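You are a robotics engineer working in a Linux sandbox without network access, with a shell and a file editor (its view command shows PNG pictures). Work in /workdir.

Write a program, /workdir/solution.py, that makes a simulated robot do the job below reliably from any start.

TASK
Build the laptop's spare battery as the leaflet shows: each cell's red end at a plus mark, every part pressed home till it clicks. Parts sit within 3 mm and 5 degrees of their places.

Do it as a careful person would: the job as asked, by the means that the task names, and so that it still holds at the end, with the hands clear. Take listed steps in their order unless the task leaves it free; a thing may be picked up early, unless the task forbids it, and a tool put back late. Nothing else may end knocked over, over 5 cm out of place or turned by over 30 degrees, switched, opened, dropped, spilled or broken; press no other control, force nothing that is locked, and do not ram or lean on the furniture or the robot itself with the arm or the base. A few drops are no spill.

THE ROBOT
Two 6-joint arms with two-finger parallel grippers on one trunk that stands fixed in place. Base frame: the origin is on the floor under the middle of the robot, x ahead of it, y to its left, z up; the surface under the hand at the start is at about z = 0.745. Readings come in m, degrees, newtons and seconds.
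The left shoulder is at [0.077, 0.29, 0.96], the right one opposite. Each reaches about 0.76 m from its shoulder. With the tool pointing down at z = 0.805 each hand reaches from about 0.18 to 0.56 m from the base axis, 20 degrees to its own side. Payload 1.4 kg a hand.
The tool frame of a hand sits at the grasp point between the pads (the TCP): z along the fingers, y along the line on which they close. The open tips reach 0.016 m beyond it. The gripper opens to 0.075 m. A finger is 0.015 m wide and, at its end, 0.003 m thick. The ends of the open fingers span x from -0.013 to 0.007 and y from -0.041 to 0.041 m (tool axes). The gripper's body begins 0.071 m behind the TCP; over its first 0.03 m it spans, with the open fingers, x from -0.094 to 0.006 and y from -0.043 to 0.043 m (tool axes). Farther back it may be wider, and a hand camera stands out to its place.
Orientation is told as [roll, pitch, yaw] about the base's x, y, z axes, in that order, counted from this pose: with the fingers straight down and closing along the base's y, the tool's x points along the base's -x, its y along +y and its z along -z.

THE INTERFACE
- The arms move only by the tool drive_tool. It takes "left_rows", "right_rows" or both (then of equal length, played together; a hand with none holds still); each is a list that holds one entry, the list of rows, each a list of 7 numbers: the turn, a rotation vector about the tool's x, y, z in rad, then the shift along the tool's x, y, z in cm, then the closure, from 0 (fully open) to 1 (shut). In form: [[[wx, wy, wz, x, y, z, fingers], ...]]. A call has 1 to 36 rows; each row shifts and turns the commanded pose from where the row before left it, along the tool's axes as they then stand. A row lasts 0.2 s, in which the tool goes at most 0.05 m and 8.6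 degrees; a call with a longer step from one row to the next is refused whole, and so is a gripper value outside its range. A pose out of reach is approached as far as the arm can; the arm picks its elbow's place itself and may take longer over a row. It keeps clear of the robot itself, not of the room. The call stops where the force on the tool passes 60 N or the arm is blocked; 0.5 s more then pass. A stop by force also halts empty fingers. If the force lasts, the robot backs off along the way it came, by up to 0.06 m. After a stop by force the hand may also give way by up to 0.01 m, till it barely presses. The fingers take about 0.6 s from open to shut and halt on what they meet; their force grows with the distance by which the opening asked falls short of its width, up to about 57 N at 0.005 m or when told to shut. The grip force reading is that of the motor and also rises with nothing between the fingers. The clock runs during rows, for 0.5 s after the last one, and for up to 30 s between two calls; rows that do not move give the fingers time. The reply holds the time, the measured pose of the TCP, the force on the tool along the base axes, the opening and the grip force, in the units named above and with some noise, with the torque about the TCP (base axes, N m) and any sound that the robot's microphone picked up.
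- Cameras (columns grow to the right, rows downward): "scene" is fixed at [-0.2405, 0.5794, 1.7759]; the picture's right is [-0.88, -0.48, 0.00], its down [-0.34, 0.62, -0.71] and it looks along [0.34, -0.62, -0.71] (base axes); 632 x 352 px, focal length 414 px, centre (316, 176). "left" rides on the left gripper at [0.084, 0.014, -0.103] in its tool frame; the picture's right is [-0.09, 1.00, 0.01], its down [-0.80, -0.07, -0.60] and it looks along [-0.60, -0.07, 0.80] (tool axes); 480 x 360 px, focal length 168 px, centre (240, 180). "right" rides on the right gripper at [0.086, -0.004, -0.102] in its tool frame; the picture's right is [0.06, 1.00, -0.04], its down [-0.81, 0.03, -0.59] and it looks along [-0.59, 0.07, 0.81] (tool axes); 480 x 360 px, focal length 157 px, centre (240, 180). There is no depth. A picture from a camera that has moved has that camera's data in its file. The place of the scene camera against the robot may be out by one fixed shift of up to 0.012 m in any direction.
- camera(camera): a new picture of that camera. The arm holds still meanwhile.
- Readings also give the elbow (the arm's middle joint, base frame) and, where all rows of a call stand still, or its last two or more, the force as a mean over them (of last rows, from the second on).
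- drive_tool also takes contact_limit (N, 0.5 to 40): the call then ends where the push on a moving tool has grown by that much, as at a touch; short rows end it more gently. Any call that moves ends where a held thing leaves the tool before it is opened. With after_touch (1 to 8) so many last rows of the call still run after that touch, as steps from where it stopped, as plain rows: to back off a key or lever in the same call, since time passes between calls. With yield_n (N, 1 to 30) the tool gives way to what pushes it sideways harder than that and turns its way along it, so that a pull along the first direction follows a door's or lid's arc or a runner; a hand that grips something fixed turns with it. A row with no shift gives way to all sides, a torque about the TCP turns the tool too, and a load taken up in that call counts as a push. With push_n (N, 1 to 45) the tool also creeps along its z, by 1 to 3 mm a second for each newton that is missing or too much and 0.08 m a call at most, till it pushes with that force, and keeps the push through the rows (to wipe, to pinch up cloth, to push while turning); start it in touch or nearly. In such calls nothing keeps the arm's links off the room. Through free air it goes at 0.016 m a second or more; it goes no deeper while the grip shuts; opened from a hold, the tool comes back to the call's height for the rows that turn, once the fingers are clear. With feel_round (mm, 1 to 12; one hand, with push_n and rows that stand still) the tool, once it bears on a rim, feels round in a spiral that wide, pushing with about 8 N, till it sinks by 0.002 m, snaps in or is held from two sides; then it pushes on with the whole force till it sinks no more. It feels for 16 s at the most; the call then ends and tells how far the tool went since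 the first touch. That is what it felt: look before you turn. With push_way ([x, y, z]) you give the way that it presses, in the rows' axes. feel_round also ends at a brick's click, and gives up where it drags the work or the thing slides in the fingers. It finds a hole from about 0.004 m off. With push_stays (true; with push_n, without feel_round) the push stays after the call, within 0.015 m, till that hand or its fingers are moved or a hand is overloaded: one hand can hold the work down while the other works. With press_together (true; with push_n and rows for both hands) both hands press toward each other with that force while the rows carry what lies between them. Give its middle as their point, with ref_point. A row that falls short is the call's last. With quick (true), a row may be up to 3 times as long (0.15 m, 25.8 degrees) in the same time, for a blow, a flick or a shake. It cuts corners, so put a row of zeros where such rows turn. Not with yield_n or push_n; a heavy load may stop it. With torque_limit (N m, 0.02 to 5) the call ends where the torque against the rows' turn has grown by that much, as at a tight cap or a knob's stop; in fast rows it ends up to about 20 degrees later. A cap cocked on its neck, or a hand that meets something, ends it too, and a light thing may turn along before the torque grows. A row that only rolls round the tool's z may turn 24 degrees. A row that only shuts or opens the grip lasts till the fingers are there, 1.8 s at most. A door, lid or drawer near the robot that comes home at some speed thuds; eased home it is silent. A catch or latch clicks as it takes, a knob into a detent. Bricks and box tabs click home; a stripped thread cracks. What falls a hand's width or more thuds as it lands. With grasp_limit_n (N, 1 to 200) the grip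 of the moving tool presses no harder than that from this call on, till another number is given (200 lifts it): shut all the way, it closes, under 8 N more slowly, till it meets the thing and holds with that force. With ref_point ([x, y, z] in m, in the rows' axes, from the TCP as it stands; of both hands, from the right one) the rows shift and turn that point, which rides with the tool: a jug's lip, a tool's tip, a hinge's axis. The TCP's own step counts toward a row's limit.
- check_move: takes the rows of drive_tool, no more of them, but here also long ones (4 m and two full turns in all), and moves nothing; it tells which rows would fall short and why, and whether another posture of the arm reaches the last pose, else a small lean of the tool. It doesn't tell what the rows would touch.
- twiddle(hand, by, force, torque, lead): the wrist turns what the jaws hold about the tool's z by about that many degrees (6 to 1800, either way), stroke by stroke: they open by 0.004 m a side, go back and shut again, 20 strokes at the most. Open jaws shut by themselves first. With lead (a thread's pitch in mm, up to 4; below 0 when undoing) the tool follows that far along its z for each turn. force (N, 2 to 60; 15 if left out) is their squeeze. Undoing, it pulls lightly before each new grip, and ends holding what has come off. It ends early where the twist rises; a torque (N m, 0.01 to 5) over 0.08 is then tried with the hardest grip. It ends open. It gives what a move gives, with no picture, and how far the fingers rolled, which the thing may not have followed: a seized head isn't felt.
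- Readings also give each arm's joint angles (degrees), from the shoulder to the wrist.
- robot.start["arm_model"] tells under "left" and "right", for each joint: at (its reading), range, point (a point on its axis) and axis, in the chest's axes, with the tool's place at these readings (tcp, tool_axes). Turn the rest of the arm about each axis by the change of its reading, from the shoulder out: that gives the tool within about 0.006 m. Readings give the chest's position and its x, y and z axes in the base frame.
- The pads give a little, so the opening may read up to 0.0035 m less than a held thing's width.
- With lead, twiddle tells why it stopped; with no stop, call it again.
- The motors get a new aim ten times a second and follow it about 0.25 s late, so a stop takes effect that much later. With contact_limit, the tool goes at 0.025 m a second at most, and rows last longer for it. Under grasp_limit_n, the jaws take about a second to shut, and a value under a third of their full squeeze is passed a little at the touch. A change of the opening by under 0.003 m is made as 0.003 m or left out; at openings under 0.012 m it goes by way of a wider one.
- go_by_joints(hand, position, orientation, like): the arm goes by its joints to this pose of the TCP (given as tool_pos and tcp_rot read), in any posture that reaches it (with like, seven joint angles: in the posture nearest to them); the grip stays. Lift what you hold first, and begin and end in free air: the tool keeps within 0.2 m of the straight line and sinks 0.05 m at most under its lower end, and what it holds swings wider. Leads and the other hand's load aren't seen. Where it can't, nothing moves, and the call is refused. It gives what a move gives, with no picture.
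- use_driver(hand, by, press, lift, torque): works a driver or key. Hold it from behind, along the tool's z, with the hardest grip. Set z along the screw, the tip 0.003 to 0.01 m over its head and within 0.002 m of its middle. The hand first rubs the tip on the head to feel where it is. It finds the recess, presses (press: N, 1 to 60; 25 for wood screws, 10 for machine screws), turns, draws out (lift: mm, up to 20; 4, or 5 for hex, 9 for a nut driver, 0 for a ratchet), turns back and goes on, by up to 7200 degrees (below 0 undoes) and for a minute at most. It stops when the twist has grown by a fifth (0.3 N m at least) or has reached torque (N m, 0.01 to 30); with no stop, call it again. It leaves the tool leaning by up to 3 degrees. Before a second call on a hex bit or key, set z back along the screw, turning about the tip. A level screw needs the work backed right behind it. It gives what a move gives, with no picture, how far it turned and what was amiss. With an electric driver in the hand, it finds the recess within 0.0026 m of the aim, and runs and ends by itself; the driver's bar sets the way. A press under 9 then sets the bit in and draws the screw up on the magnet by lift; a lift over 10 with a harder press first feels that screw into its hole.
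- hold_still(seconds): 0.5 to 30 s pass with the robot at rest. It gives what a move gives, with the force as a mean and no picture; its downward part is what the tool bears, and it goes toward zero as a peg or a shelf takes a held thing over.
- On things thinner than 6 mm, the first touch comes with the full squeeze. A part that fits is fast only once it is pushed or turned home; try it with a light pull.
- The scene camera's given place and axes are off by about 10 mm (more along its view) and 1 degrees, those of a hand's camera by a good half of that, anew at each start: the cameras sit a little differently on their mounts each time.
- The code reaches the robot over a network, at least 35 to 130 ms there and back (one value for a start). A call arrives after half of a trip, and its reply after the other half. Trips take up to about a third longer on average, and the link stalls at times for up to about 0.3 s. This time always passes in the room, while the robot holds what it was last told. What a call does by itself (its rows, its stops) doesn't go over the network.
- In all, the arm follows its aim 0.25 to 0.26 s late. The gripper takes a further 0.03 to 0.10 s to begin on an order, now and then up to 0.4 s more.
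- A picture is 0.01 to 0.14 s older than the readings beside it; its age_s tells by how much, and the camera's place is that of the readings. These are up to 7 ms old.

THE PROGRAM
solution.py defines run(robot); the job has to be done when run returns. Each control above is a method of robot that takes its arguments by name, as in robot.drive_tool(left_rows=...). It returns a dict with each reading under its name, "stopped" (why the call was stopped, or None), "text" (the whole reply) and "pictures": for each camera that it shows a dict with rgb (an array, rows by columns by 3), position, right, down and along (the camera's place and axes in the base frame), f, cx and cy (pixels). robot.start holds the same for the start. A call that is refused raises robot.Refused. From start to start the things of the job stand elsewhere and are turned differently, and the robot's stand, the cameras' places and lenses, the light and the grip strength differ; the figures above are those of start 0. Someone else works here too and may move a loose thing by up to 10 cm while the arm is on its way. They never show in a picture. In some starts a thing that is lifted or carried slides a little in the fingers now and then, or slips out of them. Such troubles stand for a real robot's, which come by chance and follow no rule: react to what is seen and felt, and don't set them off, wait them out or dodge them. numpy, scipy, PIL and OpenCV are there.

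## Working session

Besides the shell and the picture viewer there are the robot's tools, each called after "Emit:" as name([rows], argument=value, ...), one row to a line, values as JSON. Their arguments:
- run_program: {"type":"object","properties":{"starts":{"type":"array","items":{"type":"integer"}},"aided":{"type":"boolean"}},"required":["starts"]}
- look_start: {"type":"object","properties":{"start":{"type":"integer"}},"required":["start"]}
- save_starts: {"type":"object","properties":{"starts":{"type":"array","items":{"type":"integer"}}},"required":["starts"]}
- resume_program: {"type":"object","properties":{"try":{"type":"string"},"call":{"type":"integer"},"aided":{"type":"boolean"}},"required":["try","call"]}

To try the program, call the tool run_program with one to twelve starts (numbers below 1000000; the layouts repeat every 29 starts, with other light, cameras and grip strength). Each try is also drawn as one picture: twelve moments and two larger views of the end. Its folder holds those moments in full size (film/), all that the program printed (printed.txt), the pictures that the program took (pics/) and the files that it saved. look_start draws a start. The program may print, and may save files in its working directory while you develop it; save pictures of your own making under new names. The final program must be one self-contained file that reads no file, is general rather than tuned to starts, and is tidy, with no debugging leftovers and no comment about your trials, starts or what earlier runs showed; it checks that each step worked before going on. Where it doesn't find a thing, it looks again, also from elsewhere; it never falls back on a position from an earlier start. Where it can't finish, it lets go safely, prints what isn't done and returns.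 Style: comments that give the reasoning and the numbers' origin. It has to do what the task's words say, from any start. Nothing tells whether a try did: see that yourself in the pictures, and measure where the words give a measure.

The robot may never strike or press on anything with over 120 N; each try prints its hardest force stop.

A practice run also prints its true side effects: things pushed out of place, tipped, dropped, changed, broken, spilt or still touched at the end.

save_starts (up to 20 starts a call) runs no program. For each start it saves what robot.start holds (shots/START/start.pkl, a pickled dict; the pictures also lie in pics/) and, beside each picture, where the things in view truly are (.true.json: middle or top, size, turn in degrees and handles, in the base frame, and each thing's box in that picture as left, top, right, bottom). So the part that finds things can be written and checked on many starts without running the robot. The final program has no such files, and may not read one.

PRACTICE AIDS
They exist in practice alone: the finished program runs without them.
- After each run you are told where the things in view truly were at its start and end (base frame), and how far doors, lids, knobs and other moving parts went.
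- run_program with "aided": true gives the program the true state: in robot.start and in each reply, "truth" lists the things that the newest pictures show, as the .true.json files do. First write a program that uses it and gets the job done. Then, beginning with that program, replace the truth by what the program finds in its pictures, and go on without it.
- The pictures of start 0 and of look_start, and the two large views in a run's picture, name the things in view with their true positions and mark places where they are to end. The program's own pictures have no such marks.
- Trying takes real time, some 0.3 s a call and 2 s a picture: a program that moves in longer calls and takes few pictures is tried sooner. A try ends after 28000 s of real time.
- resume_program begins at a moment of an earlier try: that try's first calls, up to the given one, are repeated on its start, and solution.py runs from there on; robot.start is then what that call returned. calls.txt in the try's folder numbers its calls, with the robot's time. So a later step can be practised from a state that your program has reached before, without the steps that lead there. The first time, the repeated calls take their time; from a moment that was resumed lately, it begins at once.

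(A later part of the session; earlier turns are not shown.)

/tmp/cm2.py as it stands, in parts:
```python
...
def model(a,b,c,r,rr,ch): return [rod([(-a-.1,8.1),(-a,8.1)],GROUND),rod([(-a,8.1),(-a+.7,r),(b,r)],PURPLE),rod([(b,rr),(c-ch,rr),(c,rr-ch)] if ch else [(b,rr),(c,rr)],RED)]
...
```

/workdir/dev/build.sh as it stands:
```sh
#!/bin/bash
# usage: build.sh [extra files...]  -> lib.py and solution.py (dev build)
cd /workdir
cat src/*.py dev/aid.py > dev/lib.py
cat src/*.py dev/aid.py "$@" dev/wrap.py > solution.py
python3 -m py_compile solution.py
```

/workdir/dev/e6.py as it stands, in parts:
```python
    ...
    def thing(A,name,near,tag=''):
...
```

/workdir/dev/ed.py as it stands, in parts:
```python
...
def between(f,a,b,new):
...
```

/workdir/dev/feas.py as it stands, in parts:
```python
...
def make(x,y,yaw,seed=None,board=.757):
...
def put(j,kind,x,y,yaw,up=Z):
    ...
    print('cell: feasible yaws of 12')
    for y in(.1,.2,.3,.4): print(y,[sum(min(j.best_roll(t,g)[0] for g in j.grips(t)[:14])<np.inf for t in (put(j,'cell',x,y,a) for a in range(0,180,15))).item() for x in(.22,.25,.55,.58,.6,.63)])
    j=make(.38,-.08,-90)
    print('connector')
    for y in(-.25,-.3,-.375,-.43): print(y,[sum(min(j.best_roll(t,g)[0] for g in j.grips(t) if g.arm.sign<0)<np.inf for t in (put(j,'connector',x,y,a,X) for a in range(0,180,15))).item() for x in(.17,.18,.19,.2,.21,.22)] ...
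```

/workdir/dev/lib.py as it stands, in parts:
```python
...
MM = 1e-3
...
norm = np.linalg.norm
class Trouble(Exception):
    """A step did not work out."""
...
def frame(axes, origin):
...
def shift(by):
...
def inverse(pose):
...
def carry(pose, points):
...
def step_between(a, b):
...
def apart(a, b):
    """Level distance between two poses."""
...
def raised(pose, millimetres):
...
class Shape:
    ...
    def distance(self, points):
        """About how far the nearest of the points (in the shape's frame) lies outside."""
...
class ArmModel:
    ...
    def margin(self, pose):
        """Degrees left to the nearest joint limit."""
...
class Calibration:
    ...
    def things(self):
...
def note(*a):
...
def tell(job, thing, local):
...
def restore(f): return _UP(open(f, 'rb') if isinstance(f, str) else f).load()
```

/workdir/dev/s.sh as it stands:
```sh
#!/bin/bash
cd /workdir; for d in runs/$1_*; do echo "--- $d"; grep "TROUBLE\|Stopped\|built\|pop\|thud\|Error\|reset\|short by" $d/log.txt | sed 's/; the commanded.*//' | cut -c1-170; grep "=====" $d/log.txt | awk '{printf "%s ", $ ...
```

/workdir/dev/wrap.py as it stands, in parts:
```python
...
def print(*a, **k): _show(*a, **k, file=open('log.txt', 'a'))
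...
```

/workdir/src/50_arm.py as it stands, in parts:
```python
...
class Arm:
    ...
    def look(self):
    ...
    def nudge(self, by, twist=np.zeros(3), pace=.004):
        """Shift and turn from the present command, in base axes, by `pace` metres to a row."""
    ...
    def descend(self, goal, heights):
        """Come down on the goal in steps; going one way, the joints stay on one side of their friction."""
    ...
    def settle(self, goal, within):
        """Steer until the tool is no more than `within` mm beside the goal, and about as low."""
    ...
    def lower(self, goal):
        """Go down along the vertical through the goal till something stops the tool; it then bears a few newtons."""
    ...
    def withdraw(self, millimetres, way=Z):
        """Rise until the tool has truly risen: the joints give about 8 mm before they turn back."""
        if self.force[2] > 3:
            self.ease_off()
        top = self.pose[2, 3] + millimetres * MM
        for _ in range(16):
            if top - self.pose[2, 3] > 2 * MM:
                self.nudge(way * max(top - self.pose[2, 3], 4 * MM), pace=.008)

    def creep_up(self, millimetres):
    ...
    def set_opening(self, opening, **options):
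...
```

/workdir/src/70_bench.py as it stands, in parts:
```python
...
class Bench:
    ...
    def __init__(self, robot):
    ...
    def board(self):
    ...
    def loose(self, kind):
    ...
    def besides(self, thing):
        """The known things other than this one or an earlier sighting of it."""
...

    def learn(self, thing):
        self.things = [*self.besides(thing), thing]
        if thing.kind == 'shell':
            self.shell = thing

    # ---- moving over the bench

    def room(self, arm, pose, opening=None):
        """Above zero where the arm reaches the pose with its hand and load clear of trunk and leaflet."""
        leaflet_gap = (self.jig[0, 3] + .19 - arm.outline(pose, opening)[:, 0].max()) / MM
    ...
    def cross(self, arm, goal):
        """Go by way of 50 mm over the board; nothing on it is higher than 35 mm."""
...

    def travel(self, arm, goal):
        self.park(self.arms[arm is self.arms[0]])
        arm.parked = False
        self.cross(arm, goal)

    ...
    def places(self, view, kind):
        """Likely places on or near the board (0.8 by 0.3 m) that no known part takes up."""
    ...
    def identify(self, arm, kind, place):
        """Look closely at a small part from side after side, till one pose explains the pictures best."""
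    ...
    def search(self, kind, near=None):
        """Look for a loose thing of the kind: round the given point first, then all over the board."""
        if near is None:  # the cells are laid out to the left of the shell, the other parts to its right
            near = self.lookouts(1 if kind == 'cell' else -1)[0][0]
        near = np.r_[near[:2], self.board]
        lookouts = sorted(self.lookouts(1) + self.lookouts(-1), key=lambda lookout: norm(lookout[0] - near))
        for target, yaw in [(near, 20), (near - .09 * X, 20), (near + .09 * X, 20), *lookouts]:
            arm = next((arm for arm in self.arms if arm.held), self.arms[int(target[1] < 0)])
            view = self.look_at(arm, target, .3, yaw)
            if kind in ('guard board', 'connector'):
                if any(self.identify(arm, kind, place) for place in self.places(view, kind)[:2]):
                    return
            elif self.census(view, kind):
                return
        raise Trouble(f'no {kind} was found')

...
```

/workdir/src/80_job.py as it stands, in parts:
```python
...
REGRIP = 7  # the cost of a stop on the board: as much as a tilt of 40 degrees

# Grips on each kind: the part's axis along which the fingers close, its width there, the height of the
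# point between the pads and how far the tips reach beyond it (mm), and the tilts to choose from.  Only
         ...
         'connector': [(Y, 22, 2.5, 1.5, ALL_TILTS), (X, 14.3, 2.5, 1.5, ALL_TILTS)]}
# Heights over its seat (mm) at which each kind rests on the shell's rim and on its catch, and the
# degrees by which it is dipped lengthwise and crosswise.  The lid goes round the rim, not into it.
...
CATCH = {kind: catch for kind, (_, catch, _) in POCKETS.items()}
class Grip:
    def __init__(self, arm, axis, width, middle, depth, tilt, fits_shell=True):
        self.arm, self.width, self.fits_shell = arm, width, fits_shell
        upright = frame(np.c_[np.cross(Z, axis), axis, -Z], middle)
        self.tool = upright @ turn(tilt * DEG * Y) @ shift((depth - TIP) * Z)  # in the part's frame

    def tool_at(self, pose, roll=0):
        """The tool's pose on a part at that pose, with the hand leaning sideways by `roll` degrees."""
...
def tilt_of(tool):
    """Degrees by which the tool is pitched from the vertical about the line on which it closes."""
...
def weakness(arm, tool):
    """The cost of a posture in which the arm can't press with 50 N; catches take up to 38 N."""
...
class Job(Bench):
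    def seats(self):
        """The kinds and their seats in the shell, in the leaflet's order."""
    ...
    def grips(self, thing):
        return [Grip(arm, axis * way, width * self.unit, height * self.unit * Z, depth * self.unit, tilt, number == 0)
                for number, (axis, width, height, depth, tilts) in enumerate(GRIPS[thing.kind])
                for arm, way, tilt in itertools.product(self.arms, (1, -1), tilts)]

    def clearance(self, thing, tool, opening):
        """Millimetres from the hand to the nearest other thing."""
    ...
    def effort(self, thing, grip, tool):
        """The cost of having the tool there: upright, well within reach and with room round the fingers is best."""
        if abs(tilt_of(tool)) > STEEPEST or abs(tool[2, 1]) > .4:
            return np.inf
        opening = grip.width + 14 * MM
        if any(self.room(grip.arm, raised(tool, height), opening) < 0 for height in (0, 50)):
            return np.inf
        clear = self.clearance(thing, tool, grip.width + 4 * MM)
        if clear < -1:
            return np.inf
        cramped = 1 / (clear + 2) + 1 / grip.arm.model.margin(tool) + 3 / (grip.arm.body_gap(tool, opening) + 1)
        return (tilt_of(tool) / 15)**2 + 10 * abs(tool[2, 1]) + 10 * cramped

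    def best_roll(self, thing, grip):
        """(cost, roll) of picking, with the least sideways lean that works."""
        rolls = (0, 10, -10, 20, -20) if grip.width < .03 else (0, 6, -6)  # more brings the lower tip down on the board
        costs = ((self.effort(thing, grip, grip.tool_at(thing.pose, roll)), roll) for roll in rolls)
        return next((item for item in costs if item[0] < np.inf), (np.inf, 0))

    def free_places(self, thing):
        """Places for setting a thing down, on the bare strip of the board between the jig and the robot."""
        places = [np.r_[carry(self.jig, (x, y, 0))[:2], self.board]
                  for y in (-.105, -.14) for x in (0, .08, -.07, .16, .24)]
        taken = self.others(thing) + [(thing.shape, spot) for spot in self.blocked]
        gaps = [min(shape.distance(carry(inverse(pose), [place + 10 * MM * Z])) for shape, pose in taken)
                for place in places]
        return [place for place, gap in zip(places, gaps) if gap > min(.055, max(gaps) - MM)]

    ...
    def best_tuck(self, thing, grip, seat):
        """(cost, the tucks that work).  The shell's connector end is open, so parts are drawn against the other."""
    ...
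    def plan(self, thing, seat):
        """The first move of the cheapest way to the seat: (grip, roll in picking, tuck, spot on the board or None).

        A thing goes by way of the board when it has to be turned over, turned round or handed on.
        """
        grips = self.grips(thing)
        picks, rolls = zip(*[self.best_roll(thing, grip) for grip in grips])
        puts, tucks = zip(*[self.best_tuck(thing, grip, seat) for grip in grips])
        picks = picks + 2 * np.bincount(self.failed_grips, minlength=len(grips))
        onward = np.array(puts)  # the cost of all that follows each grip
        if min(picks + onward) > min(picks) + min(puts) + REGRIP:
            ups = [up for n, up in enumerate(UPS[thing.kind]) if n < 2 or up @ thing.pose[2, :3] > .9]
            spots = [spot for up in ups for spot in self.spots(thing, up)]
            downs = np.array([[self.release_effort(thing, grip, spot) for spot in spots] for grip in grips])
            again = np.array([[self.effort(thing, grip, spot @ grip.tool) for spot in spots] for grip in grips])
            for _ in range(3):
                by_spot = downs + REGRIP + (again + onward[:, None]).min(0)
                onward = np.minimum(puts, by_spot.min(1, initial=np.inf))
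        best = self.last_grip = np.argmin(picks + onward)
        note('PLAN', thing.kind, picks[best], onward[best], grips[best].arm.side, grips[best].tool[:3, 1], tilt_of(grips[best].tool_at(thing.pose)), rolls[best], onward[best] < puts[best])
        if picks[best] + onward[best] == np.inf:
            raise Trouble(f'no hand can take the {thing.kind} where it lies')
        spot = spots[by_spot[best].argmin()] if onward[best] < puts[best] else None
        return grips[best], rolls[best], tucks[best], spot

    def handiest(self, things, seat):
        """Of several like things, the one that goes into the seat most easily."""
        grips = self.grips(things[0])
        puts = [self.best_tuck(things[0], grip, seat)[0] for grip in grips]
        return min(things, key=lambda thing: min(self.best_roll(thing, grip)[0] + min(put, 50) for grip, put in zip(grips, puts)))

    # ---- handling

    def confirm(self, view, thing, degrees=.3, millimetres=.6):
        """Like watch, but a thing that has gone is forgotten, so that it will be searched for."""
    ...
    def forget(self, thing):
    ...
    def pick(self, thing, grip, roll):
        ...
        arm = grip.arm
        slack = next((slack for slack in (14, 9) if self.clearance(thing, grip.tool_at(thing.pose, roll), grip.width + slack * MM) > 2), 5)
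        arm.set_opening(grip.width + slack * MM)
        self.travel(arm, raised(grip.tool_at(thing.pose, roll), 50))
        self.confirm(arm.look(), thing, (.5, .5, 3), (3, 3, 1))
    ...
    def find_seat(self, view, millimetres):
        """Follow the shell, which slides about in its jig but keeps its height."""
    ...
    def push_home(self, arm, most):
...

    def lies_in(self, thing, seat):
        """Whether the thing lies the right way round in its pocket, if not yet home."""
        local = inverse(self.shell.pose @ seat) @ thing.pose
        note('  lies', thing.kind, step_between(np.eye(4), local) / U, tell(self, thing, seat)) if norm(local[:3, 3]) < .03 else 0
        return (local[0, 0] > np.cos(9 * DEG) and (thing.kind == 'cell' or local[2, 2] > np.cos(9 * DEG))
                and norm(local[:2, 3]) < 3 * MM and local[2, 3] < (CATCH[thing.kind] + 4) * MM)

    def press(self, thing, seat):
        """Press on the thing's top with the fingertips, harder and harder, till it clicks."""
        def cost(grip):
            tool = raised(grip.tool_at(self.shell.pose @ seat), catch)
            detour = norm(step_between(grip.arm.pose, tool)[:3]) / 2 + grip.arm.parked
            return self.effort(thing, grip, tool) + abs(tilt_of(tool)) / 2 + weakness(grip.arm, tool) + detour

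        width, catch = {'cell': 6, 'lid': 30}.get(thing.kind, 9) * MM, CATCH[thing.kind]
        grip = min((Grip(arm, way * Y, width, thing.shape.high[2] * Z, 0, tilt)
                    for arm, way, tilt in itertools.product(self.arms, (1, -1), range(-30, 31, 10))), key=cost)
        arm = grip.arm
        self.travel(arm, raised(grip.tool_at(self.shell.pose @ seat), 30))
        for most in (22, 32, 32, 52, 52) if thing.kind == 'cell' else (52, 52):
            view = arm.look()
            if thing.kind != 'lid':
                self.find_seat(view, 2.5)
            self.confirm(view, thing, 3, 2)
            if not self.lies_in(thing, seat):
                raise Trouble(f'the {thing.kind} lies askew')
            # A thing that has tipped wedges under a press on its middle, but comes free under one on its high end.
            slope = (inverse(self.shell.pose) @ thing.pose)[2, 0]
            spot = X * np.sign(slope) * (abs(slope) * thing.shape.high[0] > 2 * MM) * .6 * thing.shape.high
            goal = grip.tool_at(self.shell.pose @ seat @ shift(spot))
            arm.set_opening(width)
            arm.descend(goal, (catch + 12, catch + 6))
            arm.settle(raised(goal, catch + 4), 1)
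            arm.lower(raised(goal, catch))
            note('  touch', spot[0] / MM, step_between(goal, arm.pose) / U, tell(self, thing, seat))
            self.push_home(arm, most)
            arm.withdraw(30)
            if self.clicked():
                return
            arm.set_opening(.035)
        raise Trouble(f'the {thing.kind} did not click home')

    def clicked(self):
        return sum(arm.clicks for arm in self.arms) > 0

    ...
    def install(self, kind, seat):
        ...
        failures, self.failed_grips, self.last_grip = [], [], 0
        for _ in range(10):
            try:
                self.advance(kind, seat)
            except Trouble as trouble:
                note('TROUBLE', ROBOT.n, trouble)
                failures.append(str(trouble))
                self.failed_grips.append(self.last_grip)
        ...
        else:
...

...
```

```bash
cd /workdir && python3 - <<'E'
from dev.ed import *
between('src/80_job.py','# Grips on each kind','# Heights over its seat','''# Grips on each kind: the part's axis along which the fingers close and the side they come from, its width
# there, the height of the point between the pads and how far the tips reach beyond it (mm), and the tilts
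# to choose from.  Only the first grip leaves the fingers room in the shell; the others serve on the board.
SLIGHT_TILTS, ALL_TILTS = range(-30, 31, 10), np.arange(-15, 16) * 11.4
GRIPS = {'cell': [(Y, Z, 18.2, 0, 2.5, SLIGHT_TILTS)], 'lid': [(Y, Z, 55.3, 1, 4, SLIGHT_TILTS)],
         'guard board': [(Y, Z, 19.6, 2.5, 2.5, ALL_TILTS[9:-9]), (X, Z, 12, 3, 2.5, SLIGHT_TILTS),
                         (Y, Z, 40, -6.5, 4, ALL_TILTS[abs(ALL_TILTS) > 70])],
         'connector': [(Y, Z, 22, 2.5, 1.5, ALL_TILTS), (X, Z, 14.3, 2.5, 1.5, ALL_TILTS),
                       (Z, X, 17.7, 1.5, 1.5, SLIGHT_TILTS)]}
''')
sub('src/80_job.py',
'''    def __init__(self, arm, axis, width, middle, depth, tilt, fits_shell=True):
        self.arm, self.width, self.fits_shell = arm, width, fits_shell
        upright = frame(np.c_[np.cross(Z, axis), axis, -Z], middle)
''','''    def __init__(self, arm, axis, up, width, height, depth, tilt, fits_shell=True):
        self.arm, self.width, self.fits_shell = arm, width, fits_shell
        upright = frame(np.c_[np.cross(up, axis), axis, -up], height * up)
''',
'''        return [Grip(arm, axis * way, width * self.unit, height * self.unit * Z, depth * self.unit, tilt, number == 0)
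                for number, (axis, width, height, depth, tilts) in enumerate(GRIPS[thing.kind])
''','''        return [Grip(arm, axis * way, up, *np.multiply(sizes, self.unit), tilt, number == 0)
                for number, (axis, up, *sizes, tilts) in enumerate(GRIPS[thing.kind])
''',
'''        opening = grip.width + 14 * MM
        if any(self.room''','''        opening = grip.width + 5 * MM
        if any(self.room''',
'''        clear = self.clearance(thing, tool, grip.width + 4 * MM)
''','''        clear = self.clearance(thing, tool, opening - MM)
''')
between('src/80_job.py','    def best_roll','    def free_places','''    def best_roll(self, thing, grip, pose):
        """(cost, roll) of the grip on the thing at that pose, with the least sideways lean that works.

        A cell that slips out of a leaning hand is sent rolling, so a detour is better than that.
        """
        for roll in (0, 10, -10, 20, -20) if grip.width < .03 else (0, 6, -6):  # or the lower tip meets the board
            cost = self.effort(thing, grip, grip.tool_at(pose, roll))
            if cost < np.inf:
                return cost + 1.5 * abs(roll) * (thing.kind == 'cell'), roll
        return np.inf, 0

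''')
sub('src/80_job.py',
'''self.best_roll(thing, grip) for grip in grips''','''self.best_roll(thing, grip, thing.pose) for grip in grips''',
'''            raise Trouble(f'no hand can take the {thing.kind} where it lies')
''','''            for other in self.loose(thing.kind):  # what seems to be in the way may have been moved since
                self.forget(other)
            raise Trouble(f'no hand can take the {thing.kind} where it lies')
''',
'''        grips = self.grips(things[0])
        puts = [self.best_tuck(things[0], grip, seat)[0] for grip in grips]
        return min(things, key=lambda thing: min(self.best_roll(thing, grip)[0] + min(put, 50) for grip, put in zip(grips, puts)))
''','''        grips = self.grips(things[0])
        puts = np.array([self.best_tuck(things[0], grip, seat)[0] for grip in grips])
        picks = [[self.best_roll(thing, grip, thing.pose)[0] for grip in grips] for thing in things]
        return things[(picks + np.minimum(puts, puts.min() + 1.5 * REGRIP)).min(1).argmin()]
''',
'''        slack = next((slack for slack in (14, 9) if self.clearance(thing, grip.tool_at(thing.pose, roll), grip.width + slack * MM) > 2), 5)
''','''        for slack in (14, 9, 5):
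            goal, opening = grip.tool_at(thing.pose, roll), grip.width + slack * MM
            if self.clearance(thing, goal, opening) > 2 and self.room(arm, goal, opening) > 0:
                break
''')
between('src/80_job.py','    def lies_in','    def clicked','''    def lies_in(self, thing, seat):
        """Whether the thing lies the right way round in its pocket, if not yet home."""
        local = inverse(self.shell.pose @ seat) @ thing.pose
        note('  lies', thing.kind, step_between(np.eye(4), local) / U, tell(self, thing, seat))
        x, y, height = local[:3, 3] / MM
        if thing.kind == 'cell':  # with an end on a tab, it would be 13.8 mm high there
            return local[0, 0] > .985 and np.hypot(x / 2, y) < 3 and height + 32 * abs(local[2, 0]) < 12.5
        return local.diagonal().min() > .985 and np.hypot(x, y) < 3 and height < CATCH[thing.kind] + 4

    def press(self, thing, seat):
        """Press on the thing's top with the fingertips, harder and harder, till it clicks."""
        width, catch, costs = {'cell': 6, 'lid': 30}.get(thing.kind, 9) * MM, CATCH[thing.kind], {}
        pose = raised(self.shell.pose @ seat, catch)
        for arm, way, tilt in itertools.product(self.arms, (1, -1), SLIGHT_TILTS):
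            grip = Grip(arm, way * Y, Z, width, thing.shape.high[2], 0, tilt)
            cost, roll = self.best_roll(thing, grip, pose)
            tool = grip.tool_at(pose, roll)
            detour = norm(step_between(arm.pose, tool)[:3]) / 2 + arm.parked
            costs[grip, roll] = cost + abs(tilt) / 2 + weakness(arm, tool) + detour
        grip, roll = min(costs, key=costs.get)
        note('PRESS', costs[grip, roll], grip.arm.side, tilt_of(grip.tool_at(pose)), roll)
        if costs[grip, roll] == np.inf:
            raise Trouble(f'no hand can press the {thing.kind} home')
        arm = grip.arm
        self.travel(arm, raised(grip.tool_at(self.shell.pose @ seat, roll), 30))
        for most in (22, 32, 32, 52, 52) if thing.kind == 'cell' else (52, 52):
            view = arm.look()
            if thing.kind != 'lid':
                self.find_seat(view, 2.5)
            self.confirm(view, thing, 3, 2)
            if not self.lies_in(thing, seat):
                raise Trouble(f'the {thing.kind} lies askew')
            # A thing that has tipped wedges under a press on its middle, but comes free under one on its high end.
            slope = (inverse(self.shell.pose) @ thing.pose)[2, 0]
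            spot = X * np.sign(slope) * (abs(slope) * thing.shape.high[0] > 2 * MM) * .6 * thing.shape.high
            goal = grip.tool_at(self.shell.pose @ seat @ shift(spot), roll)
            arm.set_opening(width)
            arm.descend(goal, (catch + 12, catch + 6))
            arm.settle(raised(goal, catch + 4), 1)
            arm.lower(raised(goal, catch))
            note('  touch', spot[0] / MM, step_between(goal, arm.pose) / U, tell(self, thing, seat))
            self.push_home(arm, most)
            arm.withdraw(30)
            if self.clicked():
                return
            arm.set_opening(.035)
        raise Trouble(f'the {thing.kind} did not click home')

''')
sub('src/50_arm.py','''        for _ in range(16):
            if top - self.pose[2, 3] > 2 * MM:
                self.nudge(way * max(top - self.pose[2, 3], 4 * MM), pace=.008)
''','''        for _ in range(10):
            if top - self.pose[2, 3] < 2 * MM:
                return
            self.nudge(way * max(top - self.pose[2, 3], 4 * MM), pace=.008)
        raise Trouble(f'the {self.side} hand does not rise')
''')
sub('src/70_bench.py','''    def learn(self, thing):
        self.things = [*self.besides(thing), thing]
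        if thing.kind == 'shell':
            self.shell = thing
''','''    def learn(self, thing):
        """Note a thing newly seen, and drop the older sightings that it rules out."""
        self.things = [other for other in self.besides(thing) if other.kind == 'shell'
                       or thing.shape.distance(carry(inverse(thing.pose), [other.pose[:3, 3]])) > 0] + [thing]
        for surplus in self.loose('cell')[::-1][max(0, 6 - len(self.seated)):]:
            self.things.remove(surplus)
        if thing.kind == 'shell':
            self.shell = thing
''',
'''    def travel(self, arm, goal):
''','''    def travel(self, arm, goal):
        if arm.model.margin(goal) < -2:
            raise Trouble(f'the {arm.side} arm does not reach')
''',
'''        if near is None:  # the cells are laid out to the left of the shell, the other parts to its right
''','''        last_seen = near is not None
        if not last_seen:  # the cells are laid out to the left of the shell, the other parts to its right
''',
'''                if any(self.identify(arm, kind, place) for place in self.places(view, kind)[:2]):
''','''                places = sorted(self.places(view, kind)[:4], key=lambda place: last_seen and apart(place, shift(near)) > .04)
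                if any(self.identify(arm, kind, place) for place in places[:2]):
''')
sub('dev/feas.py','j.best_roll(t,g)[0] for g in j.grips(t)[:14]','j.best_roll(t,g,t.pose)[0] for g in j.grips(t)[:14]')
E
dev/build.sh; cat > dev/q.py <<'E'
from dev.feas import *
for seed in (1,2,3):
  j=make(.38,-.08,-90,seed)
  for kind,up in(('connector',X),('guard board',Z)): print(kind,[int(sum(min(j.best_roll(t,g,t.pose)[0] for g in j.grips(t) if g.arm.sign<0)<np.inf for t in (put(j,kind,x,-.375,a,up) for a in range(0,180,15)))) for x in(.165,.17,.175,.18,.19)])
j=restore('runs/039_start13/state633.pkl');j.failed_grips=[];lib.note=note
kind,seat=j.seats()[len(j.seated)];t=j.loose(kind)[0];print(t.pose[:3,3]/MM)
j.plan(t,seat)
E
python3 -m dev.q
```

```text
connector [0, 2, 12, 12, 12]
guard board [0, 2, 12, 12, 12]
connector [0, 0, 3, 12, 12]
guard board [0, 0, 4, 12, 12]
connector [5, 12, 12, 12, 12]
guard board [7, 12, 12, 12, 12]
[ 186. -373.  754.]
PLAN connector 12.54 38.66 right [ 0.  0. -1.] 29.83 0 True
```

Emit:
run_program(starts=[13,15,16,1,4,18,19,0], aided=true)

```text
start 13: the program ran to its end; ended at 1057 s after 757 calls; force stops 0; side effects: none; picture: runs/040_start13/film.png
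truly, at the start (base frame, m): battery cell middle [0.258, 0.26, 0.756], turned -155.0 degrees; battery cell middle [0.381, 0.297, 0.756], turned 48.0 degrees; battery cell middle [0.479, 0.168, 0.756], turned -148.0 degrees; battery cell middle [0.238, 0.132, 0.756], turned 134.0 degrees; battery cell middle [0.357, 0.144, 0.756], turned -97.0 degrees; battery cell middle [0.414, 0.083, 0.756], turned 64.0 degrees; guard board middle [0.336, -0.295, 0.754], turned -14.0 degrees; battery lid middle [0.456, -0.335, 0.756], turned -138.0 degrees; battery shell middle [0.383, -0.078, 0.756], turned -97.0 degrees; teal battery work board middle [0.346, -0.074, 0.744], turned -97.0 degrees; battery leaflet middle [0.698, -0.01, 0.869], turned -109.0 degrees
truly, at the end (base frame, m): battery cell middle [0.381, 0.009, 0.76], turned -96.0 degrees; battery cell middle [0.398, -0.061, 0.759], turned -96.0 degrees; battery cell middle [0.365, -0.125, 0.76], turned -96.0 degrees; battery cell middle [0.373, -0.058, 0.76], turned -96.0 degrees; battery cell middle [0.406, 0.006, 0.759], turned -98.0 degrees; battery cell middle [0.39, -0.128, 0.759], turned -97.0 degrees; guard board middle [0.372, -0.171, 0.761], turned -97.0 degrees; battery connector middle [0.37, -0.19, 0.76], turned -97.0 degrees; battery lid middle [0.383, -0.078, 0.763], turned -97.0 degrees

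start 15: the program ran to its end; ended at 670 s after 494 calls; force stops 0; side effects: none; picture: runs/040_start15/film.png
truly, at the start (base frame, m): battery cell middle [0.442, 0.407, 0.763], turned 178.0 degrees; battery cell middle [0.515, 0.359, 0.763], turned -95.0 degrees; battery cell middle [0.632, 0.292, 0.763], turned 63.0 degrees; battery cell middle [0.385, 0.319, 0.763], turned 21.0 degrees; battery cell middle [0.507, 0.271, 0.763], turned -95.0 degrees; battery cell middle [0.6, 0.213, 0.763], turned -28.0 degrees; guard board middle [0.34, -0.241, 0.762], turned -22.0 degrees; battery connector middle [0.497, -0.196, 0.762], turned 84.0 degrees; battery lid middle [0.493, -0.303, 0.764], turned 165.0 degrees; water bottle middle [0.128, 0.758, 0.956], turned 19.0 degrees; teal battery work board middle [0.5, 0.049, 0.751], turned -95.0 degrees; battery shell middle [0.54, 0.047, 0.765], turned -95.0 degrees
truly, at the end (base frame, m): battery cell middle [0.515, 0.147, 0.77], turned -100.0 degrees; battery cell middle [0.527, 0.074, 0.771], turned -99.0 degrees; battery cell middle [0.515, 0.005, 0.77], turned -100.0 degrees; battery cell middle [0.502, 0.078, 0.77], turned -101.0 degrees; battery cell middle [0.54, 0.142, 0.77], turned -100.0 degrees; battery cell middle [0.49, 0.01, 0.778], turned -102.0 degrees; guard board middle [0.341, -0.241, 0.762], turned -22.0 degrees; battery connector middle [0.497, -0.196, 0.762], turned 83.0 degrees; battery lid middle [0.493, -0.303, 0.764], turned 165.0 degrees

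start 16: the program ran to its end; ended at 1043 s after 796 calls; force stops 0; side effects: none; picture: runs/040_start16/film.png
truly, at the start (base frame, m): battery cell middle [0.234, 0.241, 0.76], turned -126.0 degrees; battery cell middle [0.347, 0.247, 0.76], turned 87.0 degrees; battery cell middle [0.429, 0.29, 0.76], turned 119.0 degrees; battery cell middle [0.238, 0.125, 0.76], turned -86.0 degrees; battery cell middle [0.343, 0.157, 0.76], turned 87.0 degrees; battery cell middle [0.409, 0.087, 0.76], turned 169.0 degrees; guard board middle [0.311, -0.259, 0.759], turned 99.0 degrees; battery lid middle [0.43, -0.375, 0.76], turned -145.0 degrees; battery shell middle [0.384, -0.068, 0.76], turned -93.0 degrees; teal battery work board middle [0.346, -0.066, 0.748], turned -93.0 degrees; battery leaflet middle [0.693, 0.021, 0.874], turned -114.0 degrees
truly, at the end (base frame, m): battery cell middle [0.372, -0.109, 0.764], turned -93.0 degrees; battery cell middle [0.402, 0.019, 0.763], turned -93.0 degrees; battery cell middle [0.375, -0.044, 0.763], turned -94.0 degrees; battery cell middle [0.399, -0.046, 0.763], turned -93.0 degrees; battery cell middle [0.379, 0.02, 0.763], turned -92.0 degrees; battery cell middle [0.395, -0.11, 0.763], turned -93.0 degrees; guard board middle [0.381, -0.152, 0.764], turned -93.0 degrees; battery connector middle [0.38, -0.17, 0.763], turned -93.0 degrees; battery lid middle [0.386, -0.063, 0.766], turned -93.0 degrees

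start 1: the program ran to its end; ended at 1041 s after 748 calls; force stops 0; side effects: none; picture: runs/040_start1/film.png
truly, at the start (base frame, m): battery cell middle [0.375, 0.365, 0.758], turned 42.0 degrees; battery cell middle [0.419, 0.338, 0.758], turned 85.0 degrees; battery cell middle [0.535, 0.363, 0.758], turned 91.0 degrees; battery cell middle [0.381, 0.187, 0.758], turned -43.0 degrees; battery cell middle [0.452, 0.171, 0.758], turned -53.0 degrees; battery cell middle [0.498, 0.258, 0.758], turned -5.0 degrees; guard board middle [0.306, -0.281, 0.757], turned 109.0 degrees; battery connector middle [0.414, -0.219, 0.756], turned -144.0 degrees; battery lid middle [0.499, -0.262, 0.758], turned 78.0 degrees; water bottle middle [0.039, 0.697, 0.951], turned 43.0 degrees; lid middle [0.039, 0.697, 1.054], turned 43.0 degrees; teal battery work board middle [0.446, 0.007, 0.746], turned -94.0 degrees; battery shell middle [0.485, 0.005, 0.758], turned -94.0 degrees
truly, at the end (base frame, m): battery cell middle [0.497, 0.025, 0.761], turned -94.0 degrees; battery cell middle [0.469, -0.037, 0.761], turned -95.0 degrees; battery cell middle [0.473, 0.027, 0.761], turned -94.0 degrees; battery cell middle [0.492, -0.039, 0.761], turned -94.0 degrees; guard board middle [0.478, -0.08, 0.762], turned -95.0 degrees; battery lid middle [0.484, 0.009, 0.764], turned -94.0 degrees; lid middle [0.039, 0.697, 1.054], turned 43.0 degrees; water bottle middle [0.039, 0.697, 0.951], turned 43.0 degrees

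start 4: the program ran to its end; ended at 1025 s after 782 calls; force stops 0; side effects: none; picture: runs/040_start4/film.png
truly, at the start (base frame, m): battery cell middle [0.293, 0.33, 0.766], turned 91.0 degrees; battery cell middle [0.349, 0.331, 0.766], turned -89.0 degrees; battery cell middle [0.402, 0.4, 0.766], turned -128.0 degrees; battery cell middle [0.294, 0.242, 0.766], turned 91.0 degrees; battery cell middle [0.351, 0.244, 0.766], turned -89.0 degrees; battery cell middle [0.503, 0.239, 0.766], turned -153.0 degrees; guard board middle [0.257, -0.218, 0.764], turned 61.0 degrees; battery connector middle [0.32, -0.226, 0.764], turned -20.0 degrees; battery lid middle [0.413, -0.291, 0.766], turned -99.0 degrees; teal battery work board middle [0.37, 0.024, 0.754], turned -89.0 degrees; battery shell middle [0.407, 0.025, 0.766], turned -89.0 degrees
truly, at the end (base frame, m): battery cell middle [0.396, -0.021, 0.769], turned -88.0 degrees; battery connector middle [0.41, -0.083, 0.769], turned -88.0 degrees; battery lid middle [0.407, 0.026, 0.772], turned -89.0 degrees

start 18: the program ran to its end; ended at 1061 s after 795 calls; force stops 0; side effects: none; picture: runs/040_start18/film.png
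truly, at the start (base frame, m): battery cell middle [0.261, 0.347, 0.764], turned -124.0 degrees; battery cell middle [0.345, 0.409, 0.764], turned 45.0 degrees; battery cell middle [0.467, 0.406, 0.764], turned 123.0 degrees; battery cell middle [0.314, 0.196, 0.764], turned 13.0 degrees; battery cell middle [0.377, 0.262, 0.764], turned -85.0 degrees; battery cell middle [0.472, 0.351, 0.764], turned 169.0 degrees; guard board middle [0.323, -0.157, 0.762], turned -2.0 degrees; battery connector middle [0.381, -0.347, 0.762], turned 61.0 degrees; battery lid middle [0.405, -0.234, 0.764], turned 24.0 degrees; teal battery work board middle [0.411, 0.043, 0.752], turned -85.0 degrees; battery shell middle [0.449, 0.046, 0.764], turned -85.0 degrees
truly, at the end (base frame, m): battery lid middle [0.45, 0.049, 0.77], turned -85.0 degrees

start 19: the program ran to its end; ended at 1003 s after 725 calls; force stops 0; side effects: none; picture: runs/040_start19/film.png
truly, at the start (base frame, m): battery cell middle [0.245, 0.306, 0.76], turned 64.0 degrees; battery cell middle [0.352, 0.299, 0.76], turned -92.0 degrees; battery cell middle [0.457, 0.252, 0.76], turned 15.0 degrees; battery cell middle [0.254, 0.182, 0.76], turned 105.0 degrees; battery cell middle [0.349, 0.209, 0.76], turned -92.0 degrees; battery cell middle [0.479, 0.175, 0.76], turned 2.0 degrees; guard board middle [0.36, -0.303, 0.759], turned 129.0 degrees; battery lid middle [0.419, -0.277, 0.761], turned -81.0 degrees; battery shell middle [0.392, -0.017, 0.76], turned -92.0 degrees; teal battery work board middle [0.355, -0.015, 0.748], turned -92.0 degrees; water bottle middle [-0.059, 0.638, 0.952], turned -22.0 degrees; battery leaflet middle [0.711, -0.11, 0.874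], turned -77.0 degrees; hinge pack middle [0.534, -0.295, 0.622], turned -52.0 degrees
truly, at the end (base frame, m): battery cell middle [0.381, 0.003, 0.763], turned -92.0 degrees; battery cell middle [0.383, 0.071, 0.763], turned -92.0 degrees; battery cell middle [0.405, 0.002, 0.763], turned -92.0 degrees; battery cell middle [0.379, -0.065, 0.763], turned -91.0 degrees; battery cell middle [0.408, 0.07, 0.763], turned -92.0 degrees; battery cell middle [0.403, -0.065, 0.763], turned -91.0 degrees; guard board middle [0.389, -0.11, 0.765], turned -92.0 degrees; battery connector middle [0.389, -0.128, 0.763], turned -92.0 degrees; battery lid middle [0.392, -0.016, 0.766], turned -92.0 degrees; water bottle middle [-0.059, 0.638, 0.952], turned -22.0 degrees

start 0: the program ran to its end; ended at 1771 s after 1476 calls; force stops 1, the hardest at 60 N; side effects: none; picture: runs/040_start0/film.png
truly, at the start (base frame, m): battery cell middle [0.326, 0.294, 0.765], turned 86.0 degrees; battery cell middle [0.411, 0.298, 0.765], turned 105.0 degrees; battery cell middle [0.522, 0.273, 0.765], turned -19.0 degrees; battery cell middle [0.319, 0.205, 0.765], turned 86.0 degrees; battery cell middle [0.403, 0.188, 0.765], turned -115.0 degrees; battery cell middle [0.489, 0.172, 0.765], turned 0.0 degrees; guard board middle [0.375, -0.304, 0.764], turned 49.0 degrees; battery connector middle [0.265, -0.253, 0.763], turned 106.0 degrees; battery lid middle [0.447, -0.357, 0.765], turned -84.0 degrees; battery shell middle [0.414, -0.024, 0.769], turned -94.0 degrees; teal battery work board middle [0.375, -0.024, 0.753], turned -94.0 degrees; battery leaflet middle [0.715, -0.085, 0.878], turned -85.0 degrees
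truly, at the end (base frame, m): battery cell middle [0.422, -0.076, 0.77], turned -94.0 degrees; battery cell middle [0.403, -0.003, 0.773], turned -95.0 degrees; battery cell middle [0.428, -0.005, 0.771], turned -95.0 degrees; battery cell middle [0.397, -0.074, 0.772], turned -94.0 degrees; battery cell middle [0.409, 0.067, 0.774], turned -94.0 degrees; battery cell middle [0.434, 0.065, 0.772], turned -94.0 degrees; guard board middle [0.406, -0.121, 0.772], turned -95.0 degrees; battery connector middle [0.404, -0.141, 0.771], turned -95.0 degrees; battery lid middle [0.318, 0.116, 0.765], turned 86.0 degrees
```

```bash
cd /workdir; dev/s.sh 040
```

```text
--- runs/040_start0
  reset False [-0.7  0.9  0.2]
TROUBLE 142 stopped in row 4 (left hand): the force on the tool passed its limit at 60 N (the readings are from after the stop)
  reset False [ 0.2  0.  -0.6]
TROUBLE 429 stopped in row 9 (left hand): the held thing left the tool
TROUBLE 645 the connector lies askew
TROUBLE 850 the lid did not go into its pocket
TROUBLE 1051 the lid did not go into its pocket
TROUBLE 1269 the lid did not go into its pocket
TROUBLE 1461 the lid did not go into its pocket
Stopped: the lid did not go into its pocket.  Not fitted: lid
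74 144 209 279 346 411 502 552 678 
--- runs/040_start1
The battery is built: every part has clicked home.
88 158 220 305 375 444 507 554 694 
--- runs/040_start13
The battery is built: every part has clicked home.
84 156 226 293 359 421 515 594 705 
--- runs/040_start15
TROUBLE 477 the shell is not where it was
TROUBLE 487 no hand can take the cell where it lies
TROUBLE 490 no hand can take the cell where it lies
TROUBLE 493 no hand can take the cell where it lies
Stopped: no hand can take the cell where it lies.  Not fitted: cell, guard board, connector, lid
81 150 210 271 341 422 
--- runs/040_start16
  reset False [ 0.7 -0.3  0. ]
TROUBLE 172 stopped in row 1 (right hand): the held thing left the tool
The battery is built: every part has clicked home.
86 153 245 310 387 450 539 589 742 
--- runs/040_start18
The battery is built: every part has clicked home.
70 149 223 292 365 454 552 600 721 
--- runs/040_start19
  reset False [-0.5 -0.3  0.1]
TROUBLE 300 stopped in row 6 (left hand): the held thing left the tool
The battery is built: every part has clicked home.
77 153 217 281 362 428 518 566 676 
--- runs/040_start4
  reset False [0.3 1.3 0.3]
TROUBLE 311 stopped in row 11 (left hand): the held thing left the tool
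The battery is built: every part has clicked home.
82 154 223 294 376 470 564 648 732 
```

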